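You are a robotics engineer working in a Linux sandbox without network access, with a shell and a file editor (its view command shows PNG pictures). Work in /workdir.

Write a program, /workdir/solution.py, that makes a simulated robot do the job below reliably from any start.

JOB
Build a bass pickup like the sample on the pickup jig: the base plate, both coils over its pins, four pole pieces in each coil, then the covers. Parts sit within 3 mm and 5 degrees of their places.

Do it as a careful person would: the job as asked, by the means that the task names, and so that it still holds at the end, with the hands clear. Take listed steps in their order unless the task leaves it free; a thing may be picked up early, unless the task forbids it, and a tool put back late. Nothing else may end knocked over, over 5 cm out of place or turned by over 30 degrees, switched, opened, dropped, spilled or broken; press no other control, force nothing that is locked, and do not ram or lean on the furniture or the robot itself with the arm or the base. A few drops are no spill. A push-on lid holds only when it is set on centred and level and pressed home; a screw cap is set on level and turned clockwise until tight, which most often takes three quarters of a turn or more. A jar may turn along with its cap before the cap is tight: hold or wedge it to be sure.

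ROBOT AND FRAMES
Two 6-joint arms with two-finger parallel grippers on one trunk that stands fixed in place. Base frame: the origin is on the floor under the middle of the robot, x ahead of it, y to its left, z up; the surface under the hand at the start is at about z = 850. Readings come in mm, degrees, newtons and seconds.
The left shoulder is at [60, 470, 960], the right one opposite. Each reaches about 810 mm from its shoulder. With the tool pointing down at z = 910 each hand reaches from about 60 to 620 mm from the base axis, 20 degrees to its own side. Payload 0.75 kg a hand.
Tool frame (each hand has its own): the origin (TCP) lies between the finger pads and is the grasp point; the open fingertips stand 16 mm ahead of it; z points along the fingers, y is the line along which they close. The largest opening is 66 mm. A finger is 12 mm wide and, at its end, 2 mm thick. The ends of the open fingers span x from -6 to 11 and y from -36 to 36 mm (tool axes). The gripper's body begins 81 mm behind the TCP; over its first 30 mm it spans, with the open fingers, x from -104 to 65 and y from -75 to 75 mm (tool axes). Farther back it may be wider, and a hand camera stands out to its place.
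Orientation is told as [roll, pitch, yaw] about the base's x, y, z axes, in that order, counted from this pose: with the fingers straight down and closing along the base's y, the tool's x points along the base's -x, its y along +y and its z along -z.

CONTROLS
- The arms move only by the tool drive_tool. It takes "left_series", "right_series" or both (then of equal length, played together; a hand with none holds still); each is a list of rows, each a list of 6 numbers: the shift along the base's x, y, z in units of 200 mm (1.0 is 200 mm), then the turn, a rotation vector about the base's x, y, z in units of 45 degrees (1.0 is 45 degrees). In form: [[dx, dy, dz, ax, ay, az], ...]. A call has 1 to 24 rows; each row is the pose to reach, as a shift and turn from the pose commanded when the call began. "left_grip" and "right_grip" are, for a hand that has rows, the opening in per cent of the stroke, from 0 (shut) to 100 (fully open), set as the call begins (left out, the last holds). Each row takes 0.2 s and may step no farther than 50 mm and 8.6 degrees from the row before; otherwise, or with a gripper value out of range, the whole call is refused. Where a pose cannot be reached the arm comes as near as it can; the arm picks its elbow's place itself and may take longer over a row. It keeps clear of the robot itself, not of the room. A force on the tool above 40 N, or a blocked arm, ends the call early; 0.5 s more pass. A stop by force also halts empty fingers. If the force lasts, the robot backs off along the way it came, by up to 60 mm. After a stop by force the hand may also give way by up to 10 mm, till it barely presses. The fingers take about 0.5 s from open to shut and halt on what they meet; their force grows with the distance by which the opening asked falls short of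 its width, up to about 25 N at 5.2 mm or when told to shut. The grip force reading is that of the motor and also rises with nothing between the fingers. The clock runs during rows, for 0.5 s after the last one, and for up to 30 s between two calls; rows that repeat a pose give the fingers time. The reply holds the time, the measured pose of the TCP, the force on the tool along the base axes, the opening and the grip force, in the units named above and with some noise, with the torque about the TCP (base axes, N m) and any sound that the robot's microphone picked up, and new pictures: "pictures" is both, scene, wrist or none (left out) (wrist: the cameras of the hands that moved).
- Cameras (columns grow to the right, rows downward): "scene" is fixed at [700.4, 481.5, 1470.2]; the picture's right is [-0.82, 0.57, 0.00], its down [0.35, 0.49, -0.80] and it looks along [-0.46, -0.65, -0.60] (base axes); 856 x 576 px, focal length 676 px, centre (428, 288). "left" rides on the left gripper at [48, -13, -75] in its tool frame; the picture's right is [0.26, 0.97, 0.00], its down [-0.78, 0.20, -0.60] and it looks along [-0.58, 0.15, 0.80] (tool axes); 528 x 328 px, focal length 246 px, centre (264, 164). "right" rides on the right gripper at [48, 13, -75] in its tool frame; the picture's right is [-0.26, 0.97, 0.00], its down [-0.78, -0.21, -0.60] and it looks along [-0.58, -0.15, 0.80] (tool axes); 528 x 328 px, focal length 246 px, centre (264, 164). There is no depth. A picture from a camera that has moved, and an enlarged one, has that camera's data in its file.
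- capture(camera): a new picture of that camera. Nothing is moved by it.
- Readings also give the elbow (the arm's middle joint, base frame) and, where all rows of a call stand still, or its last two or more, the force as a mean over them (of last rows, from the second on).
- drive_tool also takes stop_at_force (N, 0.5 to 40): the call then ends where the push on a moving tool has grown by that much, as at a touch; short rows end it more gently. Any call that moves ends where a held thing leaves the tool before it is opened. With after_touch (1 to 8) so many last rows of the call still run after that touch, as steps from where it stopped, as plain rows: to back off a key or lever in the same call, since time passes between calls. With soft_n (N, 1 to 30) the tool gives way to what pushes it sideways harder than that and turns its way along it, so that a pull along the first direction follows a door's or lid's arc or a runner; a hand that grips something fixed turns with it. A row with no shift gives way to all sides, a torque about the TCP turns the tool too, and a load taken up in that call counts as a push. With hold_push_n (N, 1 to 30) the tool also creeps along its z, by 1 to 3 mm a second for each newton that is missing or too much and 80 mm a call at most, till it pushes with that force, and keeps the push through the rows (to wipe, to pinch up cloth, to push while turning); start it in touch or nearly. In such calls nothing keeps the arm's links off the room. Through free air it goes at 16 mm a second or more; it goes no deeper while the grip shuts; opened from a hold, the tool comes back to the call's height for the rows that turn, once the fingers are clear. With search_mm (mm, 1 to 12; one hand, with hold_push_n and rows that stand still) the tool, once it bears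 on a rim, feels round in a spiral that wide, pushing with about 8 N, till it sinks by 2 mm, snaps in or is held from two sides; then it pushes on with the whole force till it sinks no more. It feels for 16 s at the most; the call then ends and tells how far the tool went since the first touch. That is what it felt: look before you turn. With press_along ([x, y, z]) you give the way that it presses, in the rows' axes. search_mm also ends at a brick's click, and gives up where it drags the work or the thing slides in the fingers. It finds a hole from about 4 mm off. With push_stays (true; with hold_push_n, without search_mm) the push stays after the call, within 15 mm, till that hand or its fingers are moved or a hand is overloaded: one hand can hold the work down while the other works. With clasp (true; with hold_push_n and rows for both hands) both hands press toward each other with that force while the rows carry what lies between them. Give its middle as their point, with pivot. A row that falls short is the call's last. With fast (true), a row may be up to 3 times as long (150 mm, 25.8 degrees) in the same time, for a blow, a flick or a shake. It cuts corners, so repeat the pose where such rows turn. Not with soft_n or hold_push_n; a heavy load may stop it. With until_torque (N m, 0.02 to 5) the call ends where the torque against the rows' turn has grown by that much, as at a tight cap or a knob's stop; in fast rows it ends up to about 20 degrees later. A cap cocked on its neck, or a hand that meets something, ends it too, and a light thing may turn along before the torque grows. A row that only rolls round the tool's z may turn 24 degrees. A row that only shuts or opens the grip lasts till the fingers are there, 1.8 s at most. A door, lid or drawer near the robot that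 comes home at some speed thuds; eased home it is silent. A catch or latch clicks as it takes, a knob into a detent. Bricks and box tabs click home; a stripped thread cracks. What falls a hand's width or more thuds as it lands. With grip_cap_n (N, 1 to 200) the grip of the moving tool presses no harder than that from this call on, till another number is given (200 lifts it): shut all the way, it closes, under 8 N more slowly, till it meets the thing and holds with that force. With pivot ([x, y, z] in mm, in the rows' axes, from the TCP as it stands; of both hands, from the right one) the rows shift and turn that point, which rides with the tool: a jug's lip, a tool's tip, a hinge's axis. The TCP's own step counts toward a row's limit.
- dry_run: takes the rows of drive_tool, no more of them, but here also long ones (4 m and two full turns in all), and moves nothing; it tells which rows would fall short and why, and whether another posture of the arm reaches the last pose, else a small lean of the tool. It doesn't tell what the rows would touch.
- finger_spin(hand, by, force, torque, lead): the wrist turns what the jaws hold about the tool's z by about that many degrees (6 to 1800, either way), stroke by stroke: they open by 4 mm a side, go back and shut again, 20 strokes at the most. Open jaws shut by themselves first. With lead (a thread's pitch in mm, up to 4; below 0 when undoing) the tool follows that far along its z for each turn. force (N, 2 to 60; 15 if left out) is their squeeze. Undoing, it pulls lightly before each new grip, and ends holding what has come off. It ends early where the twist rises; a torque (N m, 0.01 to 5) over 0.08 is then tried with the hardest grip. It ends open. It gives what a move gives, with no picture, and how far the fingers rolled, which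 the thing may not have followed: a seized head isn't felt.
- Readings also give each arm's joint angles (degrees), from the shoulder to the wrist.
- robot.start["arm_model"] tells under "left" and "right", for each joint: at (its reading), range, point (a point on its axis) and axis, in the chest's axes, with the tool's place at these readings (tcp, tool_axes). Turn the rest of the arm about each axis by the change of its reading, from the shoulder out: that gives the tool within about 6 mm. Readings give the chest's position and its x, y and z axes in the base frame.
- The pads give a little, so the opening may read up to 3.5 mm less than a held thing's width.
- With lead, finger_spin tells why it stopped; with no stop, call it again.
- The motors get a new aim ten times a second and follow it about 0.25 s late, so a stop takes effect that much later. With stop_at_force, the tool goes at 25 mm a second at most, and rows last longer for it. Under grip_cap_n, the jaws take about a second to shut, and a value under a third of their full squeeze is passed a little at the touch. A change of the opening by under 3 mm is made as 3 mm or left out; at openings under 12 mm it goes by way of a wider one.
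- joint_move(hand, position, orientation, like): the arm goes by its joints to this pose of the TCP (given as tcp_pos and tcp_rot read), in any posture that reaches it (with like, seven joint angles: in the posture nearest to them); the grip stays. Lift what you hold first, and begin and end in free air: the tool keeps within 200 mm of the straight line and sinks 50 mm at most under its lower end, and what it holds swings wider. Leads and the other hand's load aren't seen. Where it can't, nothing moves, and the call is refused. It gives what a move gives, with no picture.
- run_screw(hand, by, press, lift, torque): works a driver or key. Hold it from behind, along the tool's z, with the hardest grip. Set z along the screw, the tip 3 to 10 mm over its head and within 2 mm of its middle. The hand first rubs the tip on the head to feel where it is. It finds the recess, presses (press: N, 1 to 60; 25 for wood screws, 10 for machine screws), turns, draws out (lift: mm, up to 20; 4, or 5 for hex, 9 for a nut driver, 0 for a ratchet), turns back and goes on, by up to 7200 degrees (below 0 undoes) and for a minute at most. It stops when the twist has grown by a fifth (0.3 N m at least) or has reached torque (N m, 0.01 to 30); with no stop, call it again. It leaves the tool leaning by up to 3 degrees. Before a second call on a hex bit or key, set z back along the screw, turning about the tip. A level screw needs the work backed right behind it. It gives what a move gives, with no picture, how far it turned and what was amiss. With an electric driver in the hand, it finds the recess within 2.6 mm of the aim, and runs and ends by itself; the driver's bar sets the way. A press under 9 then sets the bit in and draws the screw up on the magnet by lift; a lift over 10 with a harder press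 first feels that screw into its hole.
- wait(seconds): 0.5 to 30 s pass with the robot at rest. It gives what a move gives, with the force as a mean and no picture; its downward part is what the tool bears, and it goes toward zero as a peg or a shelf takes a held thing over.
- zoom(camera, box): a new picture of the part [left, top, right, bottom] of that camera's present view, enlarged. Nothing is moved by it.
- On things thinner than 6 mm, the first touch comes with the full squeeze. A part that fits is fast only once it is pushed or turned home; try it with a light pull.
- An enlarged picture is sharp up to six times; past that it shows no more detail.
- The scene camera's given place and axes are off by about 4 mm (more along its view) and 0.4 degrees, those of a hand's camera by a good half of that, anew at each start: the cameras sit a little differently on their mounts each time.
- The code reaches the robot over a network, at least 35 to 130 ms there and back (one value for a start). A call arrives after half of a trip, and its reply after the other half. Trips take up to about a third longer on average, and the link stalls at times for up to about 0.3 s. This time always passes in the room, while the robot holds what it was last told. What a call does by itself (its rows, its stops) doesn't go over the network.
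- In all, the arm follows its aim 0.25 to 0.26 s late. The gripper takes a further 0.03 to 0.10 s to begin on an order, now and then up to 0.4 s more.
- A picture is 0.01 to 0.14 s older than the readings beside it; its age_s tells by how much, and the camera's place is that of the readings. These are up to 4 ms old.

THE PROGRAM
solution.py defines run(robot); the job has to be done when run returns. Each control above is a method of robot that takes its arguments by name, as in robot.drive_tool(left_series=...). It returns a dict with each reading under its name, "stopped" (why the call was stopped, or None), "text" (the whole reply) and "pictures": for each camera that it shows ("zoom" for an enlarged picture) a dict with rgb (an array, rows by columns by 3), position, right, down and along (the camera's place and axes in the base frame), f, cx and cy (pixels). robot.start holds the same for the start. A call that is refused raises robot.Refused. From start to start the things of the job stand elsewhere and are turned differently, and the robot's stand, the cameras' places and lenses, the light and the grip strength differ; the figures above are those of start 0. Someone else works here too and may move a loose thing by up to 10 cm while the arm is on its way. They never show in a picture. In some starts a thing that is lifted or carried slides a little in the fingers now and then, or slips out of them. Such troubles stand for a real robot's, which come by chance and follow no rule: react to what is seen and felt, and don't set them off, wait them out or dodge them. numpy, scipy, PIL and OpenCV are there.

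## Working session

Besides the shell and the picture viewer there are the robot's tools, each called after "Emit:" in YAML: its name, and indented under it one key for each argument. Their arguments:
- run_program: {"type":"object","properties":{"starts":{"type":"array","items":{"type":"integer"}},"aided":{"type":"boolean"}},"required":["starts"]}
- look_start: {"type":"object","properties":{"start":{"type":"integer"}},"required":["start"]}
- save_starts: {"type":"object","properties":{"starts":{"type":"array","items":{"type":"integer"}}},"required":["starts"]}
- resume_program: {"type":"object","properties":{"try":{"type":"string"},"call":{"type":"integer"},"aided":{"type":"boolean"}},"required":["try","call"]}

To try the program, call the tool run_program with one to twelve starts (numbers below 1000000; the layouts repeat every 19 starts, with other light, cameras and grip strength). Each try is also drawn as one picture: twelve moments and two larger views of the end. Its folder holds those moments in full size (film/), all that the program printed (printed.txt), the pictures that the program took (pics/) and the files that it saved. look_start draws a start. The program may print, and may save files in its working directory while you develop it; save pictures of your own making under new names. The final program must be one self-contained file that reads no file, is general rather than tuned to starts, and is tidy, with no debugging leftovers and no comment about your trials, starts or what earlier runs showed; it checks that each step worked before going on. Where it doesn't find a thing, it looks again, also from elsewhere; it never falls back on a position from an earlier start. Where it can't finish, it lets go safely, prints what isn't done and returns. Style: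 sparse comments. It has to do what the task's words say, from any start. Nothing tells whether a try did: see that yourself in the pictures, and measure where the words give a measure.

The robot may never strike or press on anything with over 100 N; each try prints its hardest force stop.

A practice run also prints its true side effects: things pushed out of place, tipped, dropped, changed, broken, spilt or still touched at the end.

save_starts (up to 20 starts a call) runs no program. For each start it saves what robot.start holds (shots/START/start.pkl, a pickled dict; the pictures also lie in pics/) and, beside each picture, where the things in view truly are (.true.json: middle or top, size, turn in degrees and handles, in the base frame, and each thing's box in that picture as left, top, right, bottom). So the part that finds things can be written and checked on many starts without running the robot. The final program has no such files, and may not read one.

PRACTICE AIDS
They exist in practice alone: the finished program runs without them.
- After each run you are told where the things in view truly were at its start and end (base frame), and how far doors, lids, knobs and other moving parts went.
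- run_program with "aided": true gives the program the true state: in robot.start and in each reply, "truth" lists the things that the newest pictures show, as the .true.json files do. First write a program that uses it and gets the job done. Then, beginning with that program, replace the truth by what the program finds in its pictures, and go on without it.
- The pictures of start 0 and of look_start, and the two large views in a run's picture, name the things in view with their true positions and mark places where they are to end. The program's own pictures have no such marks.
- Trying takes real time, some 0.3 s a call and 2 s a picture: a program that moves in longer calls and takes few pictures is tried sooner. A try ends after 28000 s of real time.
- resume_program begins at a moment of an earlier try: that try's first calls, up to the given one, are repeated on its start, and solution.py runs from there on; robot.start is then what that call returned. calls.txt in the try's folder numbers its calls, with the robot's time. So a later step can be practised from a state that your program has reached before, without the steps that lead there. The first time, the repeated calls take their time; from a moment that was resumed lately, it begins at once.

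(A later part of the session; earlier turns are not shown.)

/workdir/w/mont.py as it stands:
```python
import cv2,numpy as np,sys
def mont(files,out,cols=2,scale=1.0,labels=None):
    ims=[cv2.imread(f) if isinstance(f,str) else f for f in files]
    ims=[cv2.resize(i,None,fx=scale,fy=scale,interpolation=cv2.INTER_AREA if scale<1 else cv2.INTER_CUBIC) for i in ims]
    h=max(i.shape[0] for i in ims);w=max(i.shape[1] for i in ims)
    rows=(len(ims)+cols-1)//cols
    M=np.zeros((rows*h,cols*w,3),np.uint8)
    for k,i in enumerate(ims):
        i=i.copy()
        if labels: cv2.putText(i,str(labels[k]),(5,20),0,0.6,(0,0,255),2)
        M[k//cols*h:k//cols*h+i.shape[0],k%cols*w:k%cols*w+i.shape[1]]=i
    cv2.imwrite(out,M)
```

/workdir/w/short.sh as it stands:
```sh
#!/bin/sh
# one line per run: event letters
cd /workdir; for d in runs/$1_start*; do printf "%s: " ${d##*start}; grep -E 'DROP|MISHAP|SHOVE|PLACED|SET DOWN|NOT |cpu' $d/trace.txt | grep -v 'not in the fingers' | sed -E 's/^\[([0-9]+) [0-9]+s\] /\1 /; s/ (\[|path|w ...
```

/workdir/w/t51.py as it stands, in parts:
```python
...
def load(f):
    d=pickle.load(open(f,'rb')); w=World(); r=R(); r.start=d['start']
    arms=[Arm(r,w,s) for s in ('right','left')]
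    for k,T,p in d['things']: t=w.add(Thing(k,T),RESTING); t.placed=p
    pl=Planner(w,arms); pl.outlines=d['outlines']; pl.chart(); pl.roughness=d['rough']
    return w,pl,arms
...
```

Emit:
run_program:
  starts: [130,131,132,133,135,136,138,139,140,142]
  aided: true

```text
start 130: the program ran to its end; ended at 1511 s after 903 calls; force stops 0; side effects: none; picture: runs/021_start130/film.png
truly, at the start (base frame, mm): base plate middle [412.0, -36.0, 867.0], turned -92.0 degrees; pickup coil middle [470.0, -418.0, 857.0], turned -56.0 degrees; pickup cover middle [377.0, -473.0, 858.0], turned 114.0 degrees; pole piece middle [527.0, 124.0, 859.0], turned -94.0 degrees; pole piece middle [482.0, -33.0, 859.0], turned -98.0 degrees; pole piece middle [443.0, 66.0, 859.0], turned -79.0 degrees; pole piece middle [525.0, -96.0, 867.0], turned -104.0 degrees; pickup coil middle [385.0, -557.0, 857.0], turned -25.0 degrees; pickup cover middle [562.0, -405.0, 858.0], turned 64.0 degrees; pole piece middle [544.0, 70.0, 859.0], turned 36.0 degrees; pole piece middle [478.0, 36.0, 859.0], turned -69.0 degrees; pole piece middle [346.0, -38.0, 859.0], turned -32.0 degrees; pole piece middle [564.0, -106.0, 867.0], turned -104.0 degrees; plate rest middle [412.0, -36.0, 856.0], turned -92.0 degrees; pole piece holder middle [558.0, -43.0, 857.0], turned -104.0 degrees; sample pickup middle [561.0, -250.0, 877.0], turned -90.0 degrees
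truly, at the end (base frame, mm): base plate middle [435.0, -250.0, 875.0], turned 90.0 degrees; pickup coil middle [493.0, -292.0, 857.0], turned -90.0 degrees; pickup cover middle [377.0, -473.0, 858.0], turned 114.0 degrees; pole piece middle [527.0, 124.0, 859.0], turned -94.0 degrees; pole piece middle [482.0, -33.0, 859.0], turned -98.0 degrees; pole piece middle [443.0, 66.0, 859.0], turned -79.0 degrees; pole piece middle [452.0, -238.0, 884.0], turned 123.0 degrees; pickup coil middle [452.0, -220.0, 881.0], turned 90.0 degrees; pickup cover middle [453.0, -220.0, 882.0], turned -90.0 degrees; pole piece middle [544.0, 70.0, 859.0], turned 36.0 degrees; pole piece middle [478.0, 36.0, 859.0], turned -69.0 degrees; pole piece middle [346.0, -38.0, 859.0], turned -32.0 degrees; pole piece middle [453.0, -225.0, 883.0], turned -48.0 degrees; sample pickup middle [561.0, -250.0, 877.0], turned -90.0 degrees
truly, parts that move: workbox handle turns from 0 (shut) to 72 (open) degrees: -0 at the start, -0 to -0 on the way, -0 at the end; test button slides from 0 (shut) to 4 (open) mm: -0 at the start, -0 to -0 on the way, -0 at the end
Trying again: the coil is not in the fingers
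Trying again: the pole is not in the fingers
Trying again: the pole is not where it was put
Trying again: the cover is not in the fingers
Trying again: the cover is not in the fingers
Trying again: the cover is not where it was
Not done: 1 of 2 coil parts are not in place.
Not done: 1 of 2 cover parts are not in place.
Not done: 6 of 8 pole parts are not in place.

start 131: the program ran to its end; ended at 953 s after 683 calls; force stops 0; side effects: none; picture: runs/021_start131/film.png
truly, at the start (base frame, mm): base plate middle [341.0, -2.0, 867.0], turned -98.0 degrees; pickup coil middle [524.0, -392.0, 857.0], turned 151.0 degrees; pickup cover middle [377.0, -436.0, 858.0], turned -2.0 degrees; pole piece middle [321.0, 163.0, 859.0], turned -37.0 degrees; pole piece middle [353.0, 106.0, 859.0], turned -25.0 degrees; pole piece middle [407.0, 23.0, 859.0], turned -8.0 degrees; pole piece middle [455.0, -45.0, 867.0], turned -90.0 degrees; pickup coil middle [323.0, -322.0, 857.0], turned -102.0 degrees; pickup cover middle [439.0, -367.0, 858.0], turned 107.0 degrees; pole piece middle [276.0, 35.0, 859.0], turned 33.0 degrees; pole piece middle [467.0, 175.0, 859.0], turned 140.0 degrees; pole piece middle [518.0, 40.0, 859.0], turned 134.0 degrees; pole piece middle [495.0, -45.0, 867.0], turned -90.0 degrees; plate rest middle [341.0, -2.0, 856.0], turned -98.0 degrees; sample pickup middle [511.0, -200.0, 877.0], turned -90.0 degrees; pole piece holder middle [475.0, 15.0, 857.0], turned -90.0 degrees
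truly, at the end (base frame, mm): base plate middle [385.0, -200.0, 875.0], turned 90.0 degrees; pickup coil middle [402.0, -170.0, 881.0], turned -90.0 degrees; pickup cover middle [368.0, -230.0, 882.0], turned 90.0 degrees; pole piece middle [321.0, 163.0, 859.0], turned -37.0 degrees; pole piece middle [353.0, 106.0, 859.0], turned -25.0 degrees; pole piece middle [402.0, -176.0, 883.0], turned 22.0 degrees; pole piece middle [448.0, -83.0, 854.0], turned -172.0 degrees; pickup coil middle [368.0, -230.0, 881.0], turned 90.0 degrees; pickup cover middle [403.0, -170.0, 882.0], turned -90.0 degrees; pole piece middle [276.0, 35.0, 859.0], turned 33.0 degrees; pole piece middle [467.0, 175.0, 859.0], turned 140.0 degrees; pole piece middle [518.0, 40.0, 859.0], turned 134.0 degrees; pole piece middle [402.0, -188.0, 883.0], turned -45.0 degrees; sample pickup middle [512.0, -200.0, 877.0], turned -90.0 degrees
truly, parts that move: workbox handle turns from 0 (shut) to 72 (open) degrees: -0 at the start, -0 to -0 on the way, -0 at the end
Trying again: the coil is not in the fingers
Trying again: the pole is not in the fingers
Trying again: the pole is not in the fingers
Trying again: the cover is not in the fingers
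Trying again: the cover is not in the fingers
Not done: 6 of 8 pole parts are not in place.

start 132: the program ran to its end; ended at 1618 s after 979 calls; force stops 0; side effects: none; picture: runs/021_start132/film.png
truly, at the start (base frame, mm): base plate middle [304.0, 154.0, 867.0], turned -90.0 degrees; pickup coil middle [352.0, -307.0, 857.0], turned -41.0 degrees; pickup cover middle [449.0, -292.0, 858.0], turned 90.0 degrees; pole piece middle [375.0, 208.0, 859.0], turned -73.0 degrees; pole piece middle [367.0, 108.0, 859.0], turned -124.0 degrees; pole piece middle [321.0, 296.0, 859.0], turned -14.0 degrees; pole piece middle [410.0, 49.0, 867.0], turned -91.0 degrees; pickup coil middle [264.0, -307.0, 857.0], turned 61.0 degrees; pickup cover middle [328.0, -401.0, 858.0], turned 6.0 degrees; pole piece middle [360.0, 289.0, 859.0], turned -141.0 degrees; pole piece middle [443.0, 258.0, 859.0], turned 48.0 degrees; pole piece middle [388.0, 122.0, 859.0], turned -143.0 degrees; pole piece middle [450.0, 48.0, 867.0], turned -91.0 degrees; plate rest middle [304.0, 154.0, 856.0], turned -90.0 degrees; sample pickup middle [461.0, -100.0, 877.0], turned -90.0 degrees; pole piece holder middle [431.0, 108.0, 857.0], turned -91.0 degrees
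truly, at the end (base frame, mm): base plate middle [335.0, -100.0, 875.0], turned 90.0 degrees; pickup coil middle [318.0, -130.0, 881.0], turned -90.0 degrees; pickup cover middle [352.0, -69.0, 882.0], turned -90.0 degrees; pole piece middle [375.0, 208.0, 859.0], turned -73.0 degrees; pole piece middle [352.0, -76.0, 883.0], turned -104.0 degrees; pole piece middle [321.0, 296.0, 859.0], turned -14.0 degrees; pole piece middle [389.0, -47.0, 854.0], turned -90.0 degrees; pickup coil middle [352.0, -70.0, 881.0], turned 90.0 degrees; pickup cover middle [318.0, -131.0, 882.0], turned 90.0 degrees; pole piece middle [360.0, 289.0, 859.0], turned -141.0 degrees; pole piece middle [443.0, 258.0, 859.0], turned 48.0 degrees; pole piece middle [388.0, 122.0, 859.0], turned -143.0 degrees; pole piece middle [352.0, -88.0, 883.0], turned -63.0 degrees; plate rest middle [304.0, 154.0, 856.0], turned -90.0 degrees; guitar pick middle [562.0, 355.0, 851.0], turned -90.0 degrees; guitar pick middle [548.0, 308.0, 851.0], turned -53.0 degrees
truly, parts that move: workbox handle turns from 0 (shut) to 72 (open) degrees: -0 at the start, -0 to -0 on the way, -0 at the end
Trying again: the plate is not in the fingers
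Trying again: the coil is not where it was
Trying again: the coil is not in the fingers
Trying again: the pole is not in the fingers
Trying again: the pole is not in the fingers
Trying again: the cover is not in the fingers
Trying again: the cover is not in the fingers
Not done: 6 of 8 pole parts are not in place.

start 133: the program ran to its end; ended at 525 s after 478 calls; force stops 0; side effects: none; picture: runs/021_start133/film.png
truly, at the start (base frame, mm): base plate middle [358.0, -41.0, 867.0], turned -83.0 degrees; pickup coil middle [304.0, -284.0, 857.0], turned 56.0 degrees; pickup cover middle [458.0, -545.0, 858.0], turned -158.0 degrees; pole piece middle [419.0, 115.0, 859.0], turned -102.0 degrees; pole piece middle [499.0, 96.0, 859.0], turned -14.0 degrees; pole piece middle [422.0, -43.0, 859.0], turned -103.0 degrees; pole piece middle [455.0, -95.0, 867.0], turned -90.0 degrees; pickup coil middle [450.0, -431.0, 857.0], turned -27.0 degrees; pickup cover middle [536.0, -457.0, 858.0], turned -167.0 degrees; pole piece middle [319.0, 79.0, 859.0], turned 73.0 degrees; pole piece middle [454.0, 134.0, 859.0], turned -10.0 degrees; pole piece middle [492.0, 126.0, 859.0], turned 106.0 degrees; pole piece middle [495.0, -95.0, 867.0], turned -90.0 degrees; plate rest middle [358.0, -41.0, 856.0], turned -83.0 degrees; pole piece holder middle [475.0, -35.0, 857.0], turned -90.0 degrees; sample pickup middle [511.0, -250.0, 877.0], turned -90.0 degrees
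truly, at the end (base frame, mm): base plate middle [385.0, -250.0, 875.0], turned 90.0 degrees; pickup coil middle [368.0, -280.0, 881.0], turned -90.0 degrees; pickup cover middle [369.0, -280.0, 882.0], turned -90.0 degrees; pole piece middle [419.0, 115.0, 859.0], turned -102.0 degrees; pole piece middle [499.0, 96.0, 859.0], turned -14.0 degrees; pole piece middle [422.0, -43.0, 859.0], turned -103.0 degrees; pole piece middle [403.0, -296.0, 868.0], turned 179.0 degrees; pickup coil middle [402.0, -220.0, 881.0], turned 90.0 degrees; pickup cover middle [402.0, -219.0, 882.0], turned -90.0 degrees; pole piece middle [319.0, 79.0, 859.0], turned 73.0 degrees; pole piece middle [454.0, 134.0, 859.0], turned -10.0 degrees; pole piece middle [492.0, 126.0, 859.0], turned 106.0 degrees; pole piece middle [402.0, -226.0, 883.0], turned 108.0 degrees; sample pickup middle [511.0, -250.0, 877.0], turned -90.0 degrees; nine-volt battery middle [635.0, -415.0, 874.0], turned -117.0 degrees
truly, parts that move: workbox handle turns from 0 (shut) to 72 (open) degrees: -0 at the start, -0 to -0 on the way, -0 at the end; test button slides from 0 (shut) to 4 (open) mm: -0 at the start, -0 to -0 on the way, -0 at the end
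Trying again: the coil is not in the fingers
Trying again: no coil is within reach
Trying again: the pole is not in the fingers
Trying again: the cover is not in the fingers
Trying again: the cover is not in the fingers
Not done: 6 of 8 pole parts are not in place.

start 135: the program ran to its end; ended at 1374 s after 857 calls; force stops 0; side effects: none; picture: runs/021_start135/film.png
truly, at the start (base frame, mm): base plate middle [310.0, 115.0, 867.0], turned -90.0 degrees; pickup coil middle [328.0, -339.0, 857.0], turned -41.0 degrees; pickup cover middle [453.0, -294.0, 858.0], turned 53.0 degrees; pole piece middle [365.0, 119.0, 859.0], turned -49.0 degrees; pole piece middle [328.0, 245.0, 859.0], turned -160.0 degrees; pole piece middle [455.0, 248.0, 859.0], turned -99.0 degrees; pole piece middle [413.0, 45.0, 867.0], turned -99.0 degrees; pickup coil middle [279.0, -409.0, 857.0], turned -30.0 degrees; pickup cover middle [254.0, -290.0, 858.0], turned -98.0 degrees; pole piece middle [274.0, 242.0, 859.0], turned -76.0 degrees; pole piece middle [402.0, 228.0, 859.0], turned 43.0 degrees; pole piece middle [373.0, 161.0, 859.0], turned 87.0 degrees; pole piece middle [453.0, 39.0, 867.0], turned -99.0 degrees; pole piece holder middle [442.0, 101.0, 857.0], turned -99.0 degrees; guitar pick middle [548.0, 308.0, 851.0], turned -53.0 degrees; plate rest middle [310.0, 115.0, 856.0], turned -90.0 degrees
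truly, at the end (base frame, mm): base plate middle [335.0, -100.0, 875.0], turned -90.0 degrees; pickup coil middle [351.0, -70.0, 881.0], turned 90.0 degrees; pickup cover middle [318.0, -131.0, 882.0], turned 90.0 degrees; pole piece middle [365.0, 119.0, 859.0], turned -49.0 degrees; pole piece middle [328.0, 245.0, 859.0], turned -160.0 degrees; pole piece middle [455.0, 248.0, 859.0], turned -99.0 degrees; pole piece middle [415.0, 60.0, 868.0], turned -9.0 degrees; pickup coil middle [318.0, -130.0, 881.0], turned 90.0 degrees; pickup cover middle [351.0, -70.0, 882.0], turned 90.0 degrees; pole piece middle [274.0, 242.0, 859.0], turned -76.0 degrees; pole piece middle [402.0, 228.0, 859.0], turned 43.0 degrees; pole piece middle [373.0, 161.0, 859.0], turned 87.0 degrees; pole piece middle [447.0, -74.0, 862.0], turned -90.0 degrees; guitar pick middle [548.0, 308.0, 851.0], turned -53.0 degrees; plate rest middle [310.0, 115.0, 856.0], turned -90.0 degrees; nine-volt battery middle [585.0, -265.0, 874.0], turned -117.0 degrees
truly, parts that move: front workbox catch turns from 0 (shut) to 180 (open) degrees: 0 at the start, 0 to 0 on the way, 0 at the end
Trying again: the coil is not in the fingers
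Trying again: the pole is not in the fingers
Trying again: the pole is not in the fingers
Trying again: the pole is not where it was
Trying again: the pole is not where it was
Trying again: the pole is not where it was
Trying again: the pole is not where it was
Trying again: the pole is not where it was
Trying again: the cover is not in the fingers
Trying again: the cover is not in the fingers
Trying again: the cover is not where it was
Not done: 8 of 8 pole parts are not in place.

start 136: the program ran to its end; ended at 771 s after 587 calls; force stops 0; side effects: none; picture: runs/021_start136/film.png
truly, at the start (base frame, mm): base plate middle [310.0, 15.0, 867.0], turned -90.0 degrees; pickup coil middle [262.0, -119.0, 857.0], turned -98.0 degrees; pickup cover middle [501.0, -349.0, 858.0], turned 126.0 degrees; pole piece middle [249.0, 67.0, 859.0], turned -118.0 degrees; pole piece middle [288.0, 132.0, 859.0], turned -117.0 degrees; pole piece middle [399.0, 189.0, 859.0], turned -173.0 degrees; pole piece middle [421.0, -31.0, 867.0], turned -94.0 degrees; pickup coil middle [355.0, -452.0, 857.0], turned 117.0 degrees; pickup cover middle [297.0, -370.0, 858.0], turned 164.0 degrees; pole piece middle [463.0, 114.0, 859.0], turned 160.0 degrees; pole piece middle [368.0, 51.0, 859.0], turned -141.0 degrees; pole piece middle [247.0, 31.0, 859.0], turned 83.0 degrees; pole piece middle [461.0, -34.0, 867.0], turned -94.0 degrees; plate rest middle [310.0, 15.0, 856.0], turned -90.0 degrees; sample pickup middle [461.0, -200.0, 877.0], turned -90.0 degrees; pole piece holder middle [446.0, 28.0, 857.0], turned -94.0 degrees
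truly, at the end (base frame, mm): base plate middle [335.0, -200.0, 875.0], turned -90.0 degrees; pickup coil middle [318.0, -230.0, 881.0], turned 90.0 degrees; pickup cover middle [318.0, -230.0, 882.0], turned -90.0 degrees; pole piece middle [249.0, 67.0, 859.0], turned -118.0 degrees; pole piece middle [288.0, 132.0, 859.0], turned -117.0 degrees; pole piece middle [399.0, 189.0, 859.0], turned -173.0 degrees; pole piece middle [395.0, -83.0, 854.0], turned -43.0 degrees; pickup coil middle [352.0, -169.0, 881.0], turned -90.0 degrees; pickup cover middle [352.0, -169.0, 882.0], turned -90.0 degrees; pole piece middle [463.0, 114.0, 859.0], turned 160.0 degrees; pole piece middle [352.0, -188.0, 884.0], turned -110.0 degrees; pole piece middle [352.0, -175.0, 883.0], turned 99.0 degrees; pole piece middle [415.0, -75.0, 854.0], turned -126.0 degrees; nine-volt battery middle [585.0, -365.0, 874.0], turned -117.0 degrees; sample pickup middle [461.0, -200.0, 877.0], turned -90.0 degrees; guitar pick middle [562.0, 255.0, 851.0], turned -90.0 degrees
truly, parts that move: workbox handle turns from 0 (shut) to 72 (open) degrees: -0 at the start, -0 to -0 on the way, -0 at the end
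Trying again: the plate is not in the fingers
Trying again: the coil is not in the fingers
Trying again: the coil is not in the fingers
Trying again: the pole is not in the fingers
Trying again: the pole is not in the fingers
Trying again: the cover is not in the fingers
Trying again: the cover is not in the fingers
Not done: 6 of 8 pole parts are not in place.

start 138: the program ran to its end; ended at 1792 s after 1444 calls; force stops 0; side effects: none; picture: runs/021_start138/film.png
truly, at the start (base frame, mm): base plate middle [312.0, 11.0, 867.0], turned -90.0 degrees; pickup coil middle [499.0, -371.0, 857.0], turned -18.0 degrees; pickup cover middle [328.0, -428.0, 858.0], turned 121.0 degrees; pole piece middle [250.0, 101.0, 859.0], turned 82.0 degrees; pole piece middle [267.0, 142.0, 859.0], turned 55.0 degrees; pole piece middle [242.0, 40.0, 859.0], turned 4.0 degrees; pole piece middle [414.0, -50.0, 867.0], turned -87.0 degrees; pickup coil middle [422.0, -410.0, 857.0], turned 128.0 degrees; pickup cover middle [295.0, -331.0, 858.0], turned -97.0 degrees; pole piece middle [338.0, 151.0, 859.0], turned 158.0 degrees; pole piece middle [368.0, 4.0, 859.0], turned -102.0 degrees; pole piece middle [381.0, 141.0, 859.0], turned -98.0 degrees; pole piece middle [454.0, -48.0, 867.0], turned -87.0 degrees; plate rest middle [312.0, 11.0, 856.0], turned -90.0 degrees; sample pickup middle [461.0, -200.0, 877.0], turned -90.0 degrees; pole piece holder middle [431.0, 11.0, 857.0], turned -87.0 degrees
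truly, at the end (base frame, mm): base plate middle [330.0, -198.0, 880.0], turned 86.0 degrees; pickup coil middle [312.0, -226.0, 887.0], turned 86.0 degrees; pickup cover middle [353.0, -379.0, 858.0], turned -90.0 degrees; pole piece middle [250.0, 101.0, 859.0], turned 82.0 degrees; pole piece middle [267.0, 142.0, 859.0], turned 55.0 degrees; pole piece middle [242.0, 40.0, 859.0], turned 4.0 degrees; pole piece middle [348.0, -186.0, 887.0], turned -48.0 degrees; pickup coil middle [350.0, -169.0, 884.0], turned -93.0 degrees; pickup cover middle [434.0, -363.0, 858.0], turned 90.0 degrees; pole piece middle [338.0, 151.0, 859.0], turned 158.0 degrees; pole piece middle [368.0, 4.0, 859.0], turned -102.0 degrees; pole piece middle [381.0, 141.0, 859.0], turned -98.0 degrees; pole piece middle [349.0, -174.0, 886.0], turned 119.0 degrees; nine-volt battery middle [585.0, -365.0, 874.0], turned -117.0 degrees; sample pickup middle [461.0, -200.0, 877.0], turned -90.0 degrees; guitar pick middle [562.0, 255.0, 851.0], turned -90.0 degrees
truly, parts that move: workbox handle turns from 0 (shut) to 72 (open) degrees: -0 at the start, -0 to -0 on the way, -0 at the end
Trying again: the plate is not in the fingers
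Trying again: the coil is not in the fingers
Trying again: the pole is not in the fingers
Trying again: the pole is not in the fingers
Trying again: the cover is not in the fingers
Trying again: the cover is not in the fingers
Trying again: the cover does not go home
Trying again: the cover does not go home
Trying again: the cover does not go home
Trying again: the cover does not go home
Trying again: the cover does not go home
Stopped: the cover does not go home
Not done: 2 of 2 cover parts are not in place.
Not done: 6 of 8 pole parts are not in place.

start 139: the program ran to its end; ended at 1271 s after 1006 calls; force stops 0; side effects: none; picture: runs/021_start139/film.png
truly, at the start (base frame, mm): base plate middle [418.0, 108.0, 867.0], turned -91.0 degrees; pickup coil middle [575.0, -249.0, 857.0], turned 97.0 degrees; pickup cover middle [357.0, -52.0, 858.0], turned 111.0 degrees; pole piece middle [360.0, 134.0, 859.0], turned 139.0 degrees; pole piece middle [445.0, 230.0, 859.0], turned -139.0 degrees; pole piece middle [568.0, 139.0, 859.0], turned -55.0 degrees; pole piece middle [505.0, 55.0, 867.0], turned -90.0 degrees; pickup coil middle [486.0, -369.0, 857.0], turned 54.0 degrees; pickup cover middle [467.0, -274.0, 858.0], turned 98.0 degrees; pole piece middle [538.0, 257.0, 859.0], turned -68.0 degrees; pole piece middle [429.0, 284.0, 859.0], turned 150.0 degrees; pole piece middle [545.0, 95.0, 867.0], turned -90.0 degrees; pole piece middle [545.0, 55.0, 867.0], turned -90.0 degrees; plate rest middle [418.0, 108.0, 856.0], turned -91.0 degrees; pole piece holder middle [525.0, 115.0, 857.0], turned -90.0 degrees; guitar pick middle [646.0, 177.0, 851.0], turned 21.0 degrees
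truly, at the end (base frame, mm): base plate middle [435.0, -100.0, 875.0], turned 90.0 degrees; pickup coil middle [453.0, -70.0, 881.0], turned 90.0 degrees; pickup cover middle [418.0, -130.0, 882.0], turned 90.0 degrees; pole piece middle [360.0, 134.0, 859.0], turned 139.0 degrees; pole piece middle [445.0, 230.0, 859.0], turned -139.0 degrees; pole piece middle [568.0, 139.0, 859.0], turned -55.0 degrees; pole piece middle [521.0, -215.0, 854.0], turned 121.0 degrees; pickup coil middle [418.0, -130.0, 881.0], turned 90.0 degrees; pickup cover middle [452.0, -69.0, 882.0], turned -90.0 degrees; pole piece middle [538.0, 257.0, 859.0], turned -68.0 degrees; pole piece middle [429.0, 284.0, 859.0], turned 150.0 degrees; pole piece middle [419.0, -148.0, 883.0], turned -60.0 degrees
truly, parts that move: test button slides from 0 (shut) to 4 (open) mm: -0 at the start, -0 to -0 on the way, -0 at the end
Trying again: the plate is not in the fingers
Trying again: the coil is not in the fingers
Trying again: the pole is not in the fingers
Trying again: the pole is not in the fingers
Trying again: the cover is not in the fingers
Trying again: the cover is not in the fingers
Not done: 6 of 8 pole parts are not in place.

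start 140: the program ran to its end; ended at 967 s after 672 calls; force stops 0; side effects: none; picture: runs/021_start140/film.png
truly, at the start (base frame, mm): base plate middle [295.0, 61.0, 867.0], turned -86.0 degrees; pickup coil middle [270.0, -321.0, 857.0], turned -60.0 degrees; pickup cover middle [493.0, -307.0, 858.0], turned -87.0 degrees; pole piece middle [356.0, 81.0, 859.0], turned 63.0 degrees; pole piece middle [405.0, 246.0, 859.0], turned 73.0 degrees; pole piece middle [405.0, 45.0, 867.0], turned -90.0 degrees; pole piece middle [405.0, 5.0, 867.0], turned -90.0 degrees; pickup coil middle [371.0, -393.0, 857.0], turned -112.0 degrees; pickup cover middle [434.0, -400.0, 858.0], turned 105.0 degrees; pole piece middle [406.0, 180.0, 859.0], turned -111.0 degrees; pole piece middle [331.0, 167.0, 859.0], turned 177.0 degrees; pole piece middle [339.0, 198.0, 859.0], turned -179.0 degrees; pole piece middle [445.0, 5.0, 867.0], turned -90.0 degrees; plate rest middle [295.0, 61.0, 856.0], turned -86.0 degrees; pole piece holder middle [425.0, 65.0, 857.0], turned -90.0 degrees; sample pickup middle [461.0, -150.0, 877.0], turned -90.0 degrees
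truly, at the end (base frame, mm): base plate middle [335.0, -150.0, 875.0], turned 90.0 degrees; pickup coil middle [318.0, -179.0, 881.0], turned 90.0 degrees; pickup cover middle [353.0, -120.0, 882.0], turned -90.0 degrees; pole piece middle [405.0, 246.0, 859.0], turned 73.0 degrees; pole piece middle [352.0, -137.0, 884.0], turned -60.0 degrees; pole piece middle [404.0, -84.0, 854.0], turned -88.0 degrees; pickup coil middle [352.0, -119.0, 881.0], turned -90.0 degrees; pickup cover middle [318.0, -179.0, 882.0], turned -90.0 degrees; pole piece middle [406.0, 180.0, 859.0], turned -111.0 degrees; pole piece middle [331.0, 167.0, 859.0], turned 177.0 degrees; pole piece middle [339.0, 198.0, 859.0], turned -179.0 degrees; pole piece middle [413.0, -74.0, 854.0], turned -102.0 degrees; nine-volt battery middle [585.0, -315.0, 874.0], turned -117.0 degrees; sample pickup middle [461.0, -150.0, 877.0], turned -90.0 degrees
truly, parts that move: workbox handle turns from 0 (shut) to 72 (open) degrees: -0 at the start, -0 to -0 on the way, -0 at the end; front workbox catch turns from 0 (shut) to 180 (open) degrees: 0 at the start, 0 to 0 on the way, 0 at the end
Trying again: the coil is not in the fingers
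Trying again: the pole is not in the fingers
Trying again: the pole is not in the fingers
Trying again: the cover is not in the fingers
Trying again: the cover is not in the fingers
Not done: 6 of 8 pole parts are not in place.

start 142: the program ran to its end; ended at 703 s after 480 calls; force stops 0; side effects: none; picture: runs/021_start142/film.png
truly, at the start (base frame, mm): base plate middle [346.0, 160.0, 867.0], turned -92.0 degrees; pickup coil middle [338.0, -239.0, 857.0], turned -110.0 degrees; pickup cover middle [495.0, -349.0, 858.0], turned -2.0 degrees; pole piece middle [415.0, 203.0, 859.0], turned 34.0 degrees; pole piece middle [326.0, 280.0, 859.0], turned 175.0 degrees; pole piece middle [331.0, 333.0, 859.0], turned 84.0 degrees; pole piece middle [455.0, 105.0, 867.0], turned -90.0 degrees; pickup coil middle [544.0, -242.0, 857.0], turned -146.0 degrees; pickup cover middle [453.0, -195.0, 858.0], turned 83.0 degrees; pole piece middle [519.0, 164.0, 859.0], turned 103.0 degrees; pole piece middle [413.0, 141.0, 859.0], turned -96.0 degrees; pole piece middle [516.0, 301.0, 859.0], turned 125.0 degrees; pole piece middle [495.0, 105.0, 867.0], turned -90.0 degrees; plate rest middle [346.0, 160.0, 856.0], turned -92.0 degrees; pole piece holder middle [475.0, 165.0, 857.0], turned -90.0 degrees; sample pickup middle [511.0, -50.0, 877.0], turned -90.0 degrees
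truly, at the end (base frame, mm): base plate middle [385.0, -50.0, 875.0], turned 90.0 degrees; pickup coil middle [442.0, -36.0, 857.0], turned 93.0 degrees; pickup cover middle [495.0, -349.0, 858.0], turned -2.0 degrees; pole piece middle [415.0, 203.0, 859.0], turned 34.0 degrees; pole piece middle [326.0, 280.0, 859.0], turned 175.0 degrees; pole piece middle [331.0, 333.0, 859.0], turned 84.0 degrees; pole piece middle [383.0, -255.0, 859.0], turned -90.0 degrees; pickup coil middle [402.0, -20.0, 881.0], turned -90.0 degrees; pickup cover middle [402.0, -20.0, 882.0], turned -90.0 degrees; pole piece middle [519.0, 164.0, 859.0], turned 103.0 degrees; pole piece middle [402.0, -26.0, 883.0], turned 83.0 degrees; pole piece middle [516.0, 301.0, 859.0], turned 125.0 degrees; pole piece middle [402.0, -38.0, 883.0], turned -60.0 degrees; plate rest middle [346.0, 160.0, 856.0], turned -92.0 degrees; pole piece holder middle [475.0, 165.0, 857.0], turned -90.0 degrees
truly, parts that move: test button slides from 0 (shut) to 4 (open) mm: -0 at the start, -0 to -0 on the way, -0 at the end; workbox handle turns from 0 (shut) to 72 (open) degrees: -0 at the start, -0 to -0 on the way, -0 at the end
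Trying again: the coil is not in the fingers
Trying again: no coil is within reach
Trying again: no coil is within reach
Trying again: no coil is within reach
Trying again: no coil is within reach
Trying again: no coil is within reach
Trying again: no coil is within reach
Trying again: the pole is not in the fingers
Trying again: the pole is not in the fingers
Not done: 1 of 2 coil parts are not in place.
Not done: 1 of 2 cover parts are not in place.
Not done: 6 of 8 pole parts are not in place.
```

```bash
cd /workdir; w/short.sh 021
```

```text
130: 69 +plate;88 vcoil;138 +coil;138 S;164 S;189 S;211 S;231 S;253 S;279 S;299 S;320 S;345 S;368 S;389 S;413 S;434 S;458 S;482 S;502 S;523 S;540 MISHAP a coil does;540 MISHAP GAVE UP coi;561 vpole;592 vpole;604 !is not where it w;638 _pole;672 +pole;704 +pole;723 vcover;748 vcover;768 !is not where it w;901 +cover;903 cpu 764;
131: 92 +plate;114 vcoil;157 +coil;157 S;180 S;201 S;222 S;243 S;265 S;320 +coil;338 vpole;362 vpole;400 +pole;437 +pole;456 vcover;563 vcover;606 +cover;681 +cover;683 cpu 355;
132: 66 vplate;116 +plate;122 !is not where it w;147 vcoil;197 +coil;197 S;220 S;241 S;266 S;287 S;308 S;331 S;353 S;376 S;397 S;419 S;440 S;461 S;521 +coil;541 vpole;568 vpole;606 +pole;645 +pole;664 vcover;795 vcover;941 +cover;977 +cover;979 cpu 714;
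133: 97 +plate;117 vcoil;161 +coil;161 MISHAP no coil is ;166 S;226 +coil;245 vpole;279 vpole;291 +pole;324 +pole;342 vcover;365 vcover;434 +cover;476 +cover;478 cpu 102;
135: 73 +plate;94 vcoil;142 +coil;142 S;167 S;188 S;209 S;231 S;284 +coil;303 vpole;332 vpole;385 !is not where it w;442 !is not where it w;487 !is not where it w;535 !is not where it w;552 !is not where it w;603 !is not where it w;603 MISHAP GAVE UP pol;622 vcover;645 vcover;684 +cover;684 S;690 !is not where it w;855 +cover;857 cpu 607;
136: 52 vplate;103 +plate;148 vcoil;164 np;200 +coil;200 S;223 S;245 S;267 S;288 S;348 +coil;366 vpole;390 vpole;441 +pole;473 +pole;491 vcover;513 vcover;551 +cover;585 +cover;587 cpu 271;
138: 54 vplate;105 +plate;125 vcoil;173 +coil;173 S;196 S;219 S;240 S;263 S;284 S;307 S;330 S;355 S;376 S;399 S;420 S;441 S;463 S;484 S;537 +coil;555 vpole;579 vpole;626 +pole;660 +pole;678 vcover;775 vcover;873 !does not go home;888 _cover;986 !does not go home;1001 _cover;1098 !does not go home;1113 _cover;1207 !does not go home;1222 _cover;1319 !does not go home;1334 _cover;1424 !does not go home;1438 _cover;1444 cpu 504;
139: 58 vplate;101 +plate;122 vcoil;168 +coil;168 S;195 S;220 S;242 S;263 S;284 S;307 S;329 S;350 S;371 S;392 S;414 S;435 S;457 S;478 S;499 S;556 +coil;587 _pole;609 vpole;647 _pole;667 vpole;703 _pole;737 +pole;766 _pole;805 +pole;826 vcover;926 vcover;966 +cover;1004 +cover;1006 cpu 382;
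140: 72 +plate;91 vcoil;134 +coil;134 S;159 S;181 S;203 S;224 S;245 S;302 +coil;323 vpole;350 vpole;437 +pole;475 +pole;495 vcover;597 vcover;637 +cover;670 +cover;672 cpu 344;
142: 78 +plate;98 vcoil;148 +coil;148 MISHAP no coil is ;153 MISHAP no coil is ;156 MISHAP no coil is ;159 MISHAP no coil is ;162 MISHAP no coil is ;165 MISHAP no coil is ;168 MISHAP no coil is ;168 MISHAP GAVE UP coi;199 _pole;221 vpole;312 _pole;342 _pole;364 vpole;401 +pole;439 +pole;478 +cover;480 cpu 284;
```

```bash
cd /workdir; grep -E 'SHOVE' runs/021_start138/trace.txt | sed 's/   */ /g' | cut -c1-170 | head -16; grep -E 'match plate|PLACED' runs/021_start138/trace.txt | sed 's/   */ /g' | awk -F'[][ ]' '$2>95 && $2<560' | awk 'NR%3==1' | cut -c1-100 | head -24
```

```text
[173 211s] SHOVE coil [ 392.2 -166.9 849.9] yaw -89.9 tilt 0.0 right [ 376.3 -166.9 864.2] yaw -89.9 tilt 180.0 [12. 0.02 0. ]
[196 255s] SHOVE coil [ 393. -166.5 849.9] yaw -89.9 tilt 0.0 right [ 377.2 -166.5 864.2] yaw -89.9 tilt 180.0 [9. 0.01 0. ]
[219 307s] SHOVE coil [ 393.3 -166.5 849.9] yaw 90.1 tilt 0.0 right [ 377.5 -166.6 864.2] yaw -89.9 tilt 180.0 [9. 0.01 0. ]
[240 349s] SHOVE coil [ 393.5 -166.8 850. ] yaw 90.0 tilt 0.0 right [ 377.6 -166.8 864.3] yaw -89.9 tilt 180.0 [9. 0.01 0. ]
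[263 392s] SHOVE coil [ 393.9 -166.5 850. ] yaw 90.0 tilt 0.0 right [ 378. -166.6 864.3] yaw -89.9 tilt 180.0 [9. 0.01 0. ]
[284 434s] SHOVE coil [ 394.1 -166.2 849.9] yaw 90.0 tilt 0.0 right [ 378.2 -166.2 864.2] yaw -89.9 tilt 180.0 [9. 0.01 0. ]
[307 479s] SHOVE coil [ 394.1 -166.5 850. ] yaw 90.0 tilt 0.0 right [ 378.2 -166.5 864.3] yaw -89.9 tilt 180.0 [9. 0.01 0. ]
[330 523s] SHOVE coil [ 393.7 -166.2 850. ] yaw 90.0 tilt 0.0 right [ 377.8 -166.2 864.3] yaw -89.9 tilt 180.0 [9. 0.01 0. ]
[355 568s] SHOVE coil [ 394.5 -165.9 849.9] yaw 89.9 tilt 0.0 right [ 378.6 -165.9 864.2] yaw -89.9 tilt 180.0 [9. 0.01 0. ]
[376 611s] SHOVE coil [ 393.5 -165.9 850. ] yaw 89.8 tilt 0.0 right [ 377.5 -165.9 864.3] yaw -89.9 tilt 180.0 [9. 0.01 0. ]
[399 656s] SHOVE coil [ 393.9 -165.4 850. ] yaw 89.8 tilt 0.0 right [ 377.9 -165.4 864.3] yaw -89.9 tilt 180.0 [9. 0.01 0. ]
[420 698s] SHOVE coil [ 394.2 -165.2 849.9] yaw 89.7 tilt 0.0 right [ 378.2 -165.3 864.2] yaw -89.9 tilt 180.0 [9. 0.01 0. ]
[441 737s] SHOVE coil [ 394.9 -165.4 850. ] yaw 89.7 tilt 0.0 right [ 378.8 -165.4 864.3] yaw -89.9 tilt 180.0 [9. 0.01 0. ]
[463 781s] SHOVE coil [ 396. -165.2 849.9] yaw 90.0 tilt 0.0 right [ 380.2 -165.2 864.2] yaw -89.9 tilt 180.0 [9. 0.01 0. ]
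[484 824s] SHOVE coil [ 397.6 -165.1 849.9] yaw 90.0 tilt 0.0 right [ 381.8 -165.1 864.2] yaw -89.9 tilt 180.0 [9. 0.01 0. ]
[105 116s] match plate q 0.60 n 82 chi 4 [ 0.1 -0.7 0. ] [ 0.1 -0. 0.3]
[136 147s] match plate q 0.59 n 69 chi 5 [ 0.2 0.3 -0.1] [-0. -0. 0.2]
[173 211s] match plate q 0.53 n 74 chi 1 [-0. 0.1 -0.1] [0. 0. 0.3]
[219 307s] match plate q 0.53 n 67 chi 0 [ 0.1 -0. 0. ] [ 0. 0. -0.]
[284 434s] match plate q 0.54 n 67 chi 0 [ 0. -0. 0.] [-0. 0. -0.]
[355 568s] match plate q 0.55 n 67 chi 0 [ 0. -0. 0.1] [-0. 0. -0.]
[420 698s] match plate q 0.55 n 67 chi 0 [-0. -0. 0.1] [-0. 0. -0.]
[484 824s] match plate q 0.55 n 65 chi 0 [ 0. -0. 0.1] [-0. 0. -0.]
[528 888s] match plate q 0.52 n 43 chi 1 [-0. 0.2 -0. ] [-0. 0. 0.]
```

```bash
cd /workdir; awk -F'[][ ]' '$2>=176 && $2<=192' runs/021_start138/trace.txt | grep -E 'move|grip|BLOCK' | sed 's/   */ /g' | cut -c1-130; echo; awk -F'[][ ]' '$2>=92 && $2<=105' runs/021_start138/trace.txt | grep -E 'move|grip|BLOCK|match|PLACED|hand' | sed 's/   */ /g' | cut -c1-130; python3 - <<'E'
import pickle
L=pickle.load(open('/workdir/runs/021_start138/log.pkl','rb'))
last=None
for i,(n,k,r) in enumerate(L):
    for t in r.get('truth') or []:
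        if t['name']=='base plate':
            c=(tuple(t['centre']),t['yaw'],t['tilt'])
            if c!=last and i>60: print(i,c)
            last=c
E
```

```text
[176 237s] grip r 66.0 -> 65.5
[179 239s] grip r 0 -> 0.0
[180 240s] move r [ 376.4 -166.9 875.9] miss [0.3 0. 0. ] off 0.3 F [0.7, 0.2, 2.0] w 0.0
[181 241s] move r [ 376.4 -166.9 865.9] miss [-0.2 0. -0.7] off 0.2 F [0.4, 0.0, 1.2] w 0.0
[182 242s] move r [ 376.4 -166.9 864.2] miss [-0.1 0.1 0. ] off 0.1 F [-1.6, -1.6, 4.6] w 0.0
[183 243s] move r [ 376.4 -166.9 862.7] miss [0. 0.1 1.5] off 0.1 F [-2.7, -2.7, 8.2] w 0.0
[184 243s] move r [ 379.4 -166.9 864. ] miss [-2.1 0.7 0.3] off 2.2 F [-6.0, -5.9, 2.7] w 0.0
[185 244s] move r [ 382.4 -166.9 864. ] miss [-0.4 0.5 0.3] off 0.7 F [-4.5, -3.9, -0.6] w 0.0
[186 245s] move r [ 385.4 -166.9 864. ] miss [-0.3 1.2 0.3] off 1.3 F [-5.1, -3.8, 0.5] w 0.0
[187 246s] move r [ 388.4 -166.9 864. ] miss [-0.6 1.2 0.3] off 1.4 F [-4.9, -3.7, 0.5] w 0.0
[188 247s] move r [ 384.8 -165.7 864.3] miss [-0.1 0.3 0.1] off 0.3 F [5.3, 3.9, -1.4] w 0.0
[189 248s] move r [ 384.7 -165.4 865.1] miss [ 0. -0.3 0.5] off 0.3 F [0.0, 1.1, -4.0] w 0.0
[190 248s] move r [ 384.7 -165.4 876.5] miss [0.4 0.9 0.6] off 0.9 F [0.0, 1.0, -2.7] w 0.0
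[191 249s] move r [ 384.6 -165.4 899.5] miss [0.4 0.2 0.5] off 0.4 F [0.4, 0.0, -3.4] w 0.0
[192 250s] move r [ 385. -165.2 918. ] miss [ 0.3 -0.1 0.4] off 0.3 F [0.7, 0.8, -3.6] w 0.0

[93 105s] in hand q 0.57 0.57 0.57 n 84 change [ 0.1 0. -0.2] [ 0. 0.3 -0. ] wide [-0.2 0.6 -0. ]
[93 105s] match jig q 0.65 n 22 chi 1 [ 0.1 -0.3 0.3] [ 0. -0. 0.]
[94 107s] move r [ 353. -174.4 876.9] miss [ 0. -0.5 -0.1] off 0.5 F [-4.3, -2.9, -2.1] w 33.5
[95 108s] move r [ 353. -174.4 876.9] miss [0.6 0.3 0.2] off 0.7 F [-5.1, -3.8, -1.7] w 33.5
[96 109s] move r [ 353. -174.4 876.9] miss [ 0.2 -0.1 -0.2] off 0.3 F [2.7, 2.4, -1.5] w 33.5
[97 110s] move r [ 353. -174.4 871.4] miss [ 0.2 -0.2 -0.4] off 0.3 F [0.9, 0.0, 1.2] w 33.5
[98 110s] move r [ 353. -174.4 865.5] miss [0.6 0.2 0.9] off 0.7 F [0.2, -0.4, 8.9] w 33.5
[99 111s] move r [ 353.6 -174.1 866.2] miss [-0.1 0.1 0.2] off 0.1 F [-2.5, -2.3, 0.8] w 33.5
[100 113s] grip r 41.0 -> 40.6
[101 114s] move r [ 354.2 -173.6 867. ] miss [ 0.7 -0.3 0.9] off 0.7 F [0.1, -0.4, -2.6] w 40.6
[102 114s] move r [ 354.1 -173.6 878.4] miss [0.5 0.7 1.8] off 0.9 F [-0.3, 0.4, -3.0] w 40.6
[103 115s] move r [ 354.1 -173.6 890.4] miss [1. 0.7 1.5] off 1.2 F [0.8, -0.7, -4.4] w 40.6
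[105 116s] match jig q 0.61 n 52 chi 2 [ 0.1 -0.5 0. ] [-0. -0. 0.]
[105 116s] match plate q 0.60 n 82 chi 4 [ 0.1 -0.7 0. ] [ 0.1 -0. 0.3]
[105 116s] match plate q 0.60 n 82 chi 3 [ 0.1 -0.6 0. ] [ 0. -0. 0.3]
[105 116s] PLACED plate [0.92 0.03]
72 ((318.0, -35.0, 868.0), -91.0, 1)
74 ((318.0, -36.0, 879.0), -91.0, 1)
75 ((318.0, -35.0, 893.0), -91.0, 1)
76 ((318.0, -35.0, 925.0), -91.0, 1)
77 ((335.0, -200.0, 927.0), 90.0, 0)
78 ((334.0, -200.0, 900.0), 90.0, 0)
79 ((334.0, -200.0, 898.0), 90.0, 0)
81 ((334.0, -201.0, 927.0), 90.0, 0)
82 ((335.0, -231.0, 927.0), 90.0, 0)
83 ((335.0, -231.0, 900.0), 90.0, 0)
84 ((334.0, -231.0, 898.0), 90.0, 0)
86 ((334.0, -231.0, 928.0), 90.0, 0)
87 ((333.0, -200.0, 926.0), 90.0, 0)
88 ((334.0, -201.0, 899.0), 90.0, 0)
89 ((335.0, -200.0, 890.0), 90.0, 0)
90 ((334.0, -201.0, 886.0), 90.0, 1)
91 ((335.0, -201.0, 886.0), 90.0, 0)
94 ((335.0, -200.0, 886.0), 90.0, 0)
97 ((335.0, -200.0, 880.0), 90.0, 0)
98 ((335.0, -200.0, 876.0), 90.0, 0)
100 ((335.0, -200.0, 875.0), 90.0, 0)
530 ((335.0, -200.0, 876.0), 90.0, 0)
532 ((335.0, -200.0, 875.0), 90.0, 0)
702 ((335.0, -200.0, 878.0), 90.0, 6)
703 ((334.0, -199.0, 885.0), 90.0, 21)
704 ((330.0, -199.0, 880.0), 85.0, 3)
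807 ((330.0, -198.0, 880.0), 85.0, 3)
808 ((330.0, -199.0, 880.0), 85.0, 3)
810 ((330.0, -198.0, 880.0), 85.0, 3)
840 ((330.0, -198.0, 880.0), 86.0, 3)
```

```bash
cd /workdir; diff <(sed -n '/def dislodge/,/def pick/p' src_018/g_job.py) <(sed -n '/def dislodge/,/def pick/p' src/g_job.py); awk -F'[][ ]' '$2>=678 && $2<=712' runs/021_start138/trace.txt | grep -E 'ROUTE|TRUE|picked|DROP|BLOCK|detect' | sed 's/   */ /g' | cut -c1-170; awk -F'[][ ]' '$2>=699 && $2<=706' runs/021_start138/trace.txt | grep -E 'move' | sed 's/   */ /g' | cut -c1-130; cat w/v.py; ls runs/021_start138/ | grep -E 'v0(6[89]|7[01])'
```

```text
5,6c5,8
<             start = raised(thing.T @ local, -2)
<             for share in np.linspace(0.2, 1, 5):
---
>             hand = thing.T @ local
>             arm.move(raised(hand, -1.5), free=False)
>             start = raised(hand, arm.hand[2, 3] - hand[2, 3] - 0.2)
>             for share in np.linspace(0.25, 1.25, 5):
9c11
<                 if arm.offset(hand)[0] > 3.5:
---
>                 if arm.offset(hand)[0] > 6 or (arm.hand - start)[:3, 3] @ unit(stroke) > norm(stroke) - 1:
13c15
<             self.world.forget(thing, thing.middle + share * stroke)
---
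>             self.world.forget(thing, thing.middle + stroke * 0.7)
[678 1044s] DROP cover path [ 322. -264. 924.]
[684 1051s] detect cover (349,-286,19 t113)0.42 (349,-286,19 t66)0.40 (351,-281,19 t66)0.40 (351,-281,19 t113)0.39 hints 1
[684 1051s] TRUE [338.0, -280.0, 879.0] yaw -110.0 tilt 90
[687 1072s] detect cover *(340,-281,28 t89)0.68 (340,-281,28 t89)0.68 (340,-281,28 t90)0.68 (340,-281,28 t90)0.68 hints 0
[687 1072s] TRUE [338.0, -280.0, 879.0] yaw -110.0 tilt 90
[687 1072s] TRUE [338.0, -280.0, 879.0] yaw -110.0 tilt 90
[687 1072s] TRUE [338.0, -280.0, 879.0] yaw -110.0 tilt 90
[687 1072s] TRUE [338.0, -280.0, 879.0] yaw -110.0 tilt 90
[687 1072s] TRUE [338.0, -280.0, 879.0] yaw -110.0 tilt 90
[687 1072s] ROUTE cover [ 332.9 -278.8 878.2] yaw 70.2 tilt 90.0 cost 14.0 right spot [ 444.1 -364. 884. ] yaw 0.0 tilt 90.0
[703 1105s] picked [24.7 6.2 8.2] yaw 142.3 tilt 89.9
[699 1101s] move r [ 348.8 -258.9 884.2] miss [0.3 0.7 0.1] off 0.7 F [5.9, 6.5, -1.4] w 21.8
[701 1103s] move r [ 349.1 -258.3 885.1] miss [ 0.2 -0. 0.5] off 0.2 F [-0.8, -0.6, -1.8] w 15.9
[702 1104s] move r [ 349.1 -258.2 896.5] miss [-0. 0.2 -1.7] off 0.4 F [1.1, -0.2, -5.2] w 15.9
[703 1105s] move r [ 349.1 -258.2 910.5] miss [ 0.3 0.6 -1.8] off 0.8 F [-0.8, 0.1, -4.9] w 15.9
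[704 1106s] move r [ 349.4 -257.6 939.4] miss [-0.2 0.1 -0.3] off 0.4 F [0.3, 1.2, -3.4] w 15.9
[705 1108s] move r [ 393.5 -306.9 964.5] miss [-0.5 0.9 9.4] off 1.8 F [-3.8, -4.9, -1.2] w 15.9
[706 1109s] move r [ 436. -357.8 976.7] miss [-1.8 -0.4 -3.8] off 2.3 F [-4.6, -3.6, -1.2] w 15.9
import sys,os
sys.path.insert(0,'/workdir/w')
from mont import mont
run=sys.argv[1]; ns=[int(a) for a in sys.argv[2:]]
cols=1 if len(ns)==1 else 2 if len(ns)<=4 else 3
mont([f'/workdir/runs/{run}/v{n:04d}.jpg' for n in ns],'/workdir/w/m.png',cols,{1:1,2:0.75,3:0.55}[cols],ns)
v0684.jpg
v0687.jpg
v0691.jpg
v0694.jpg
v0709.jpg
```

```bash
cd /workdir/w; python3 v.py 021_start138 687 694
```

```text
(no output)
```

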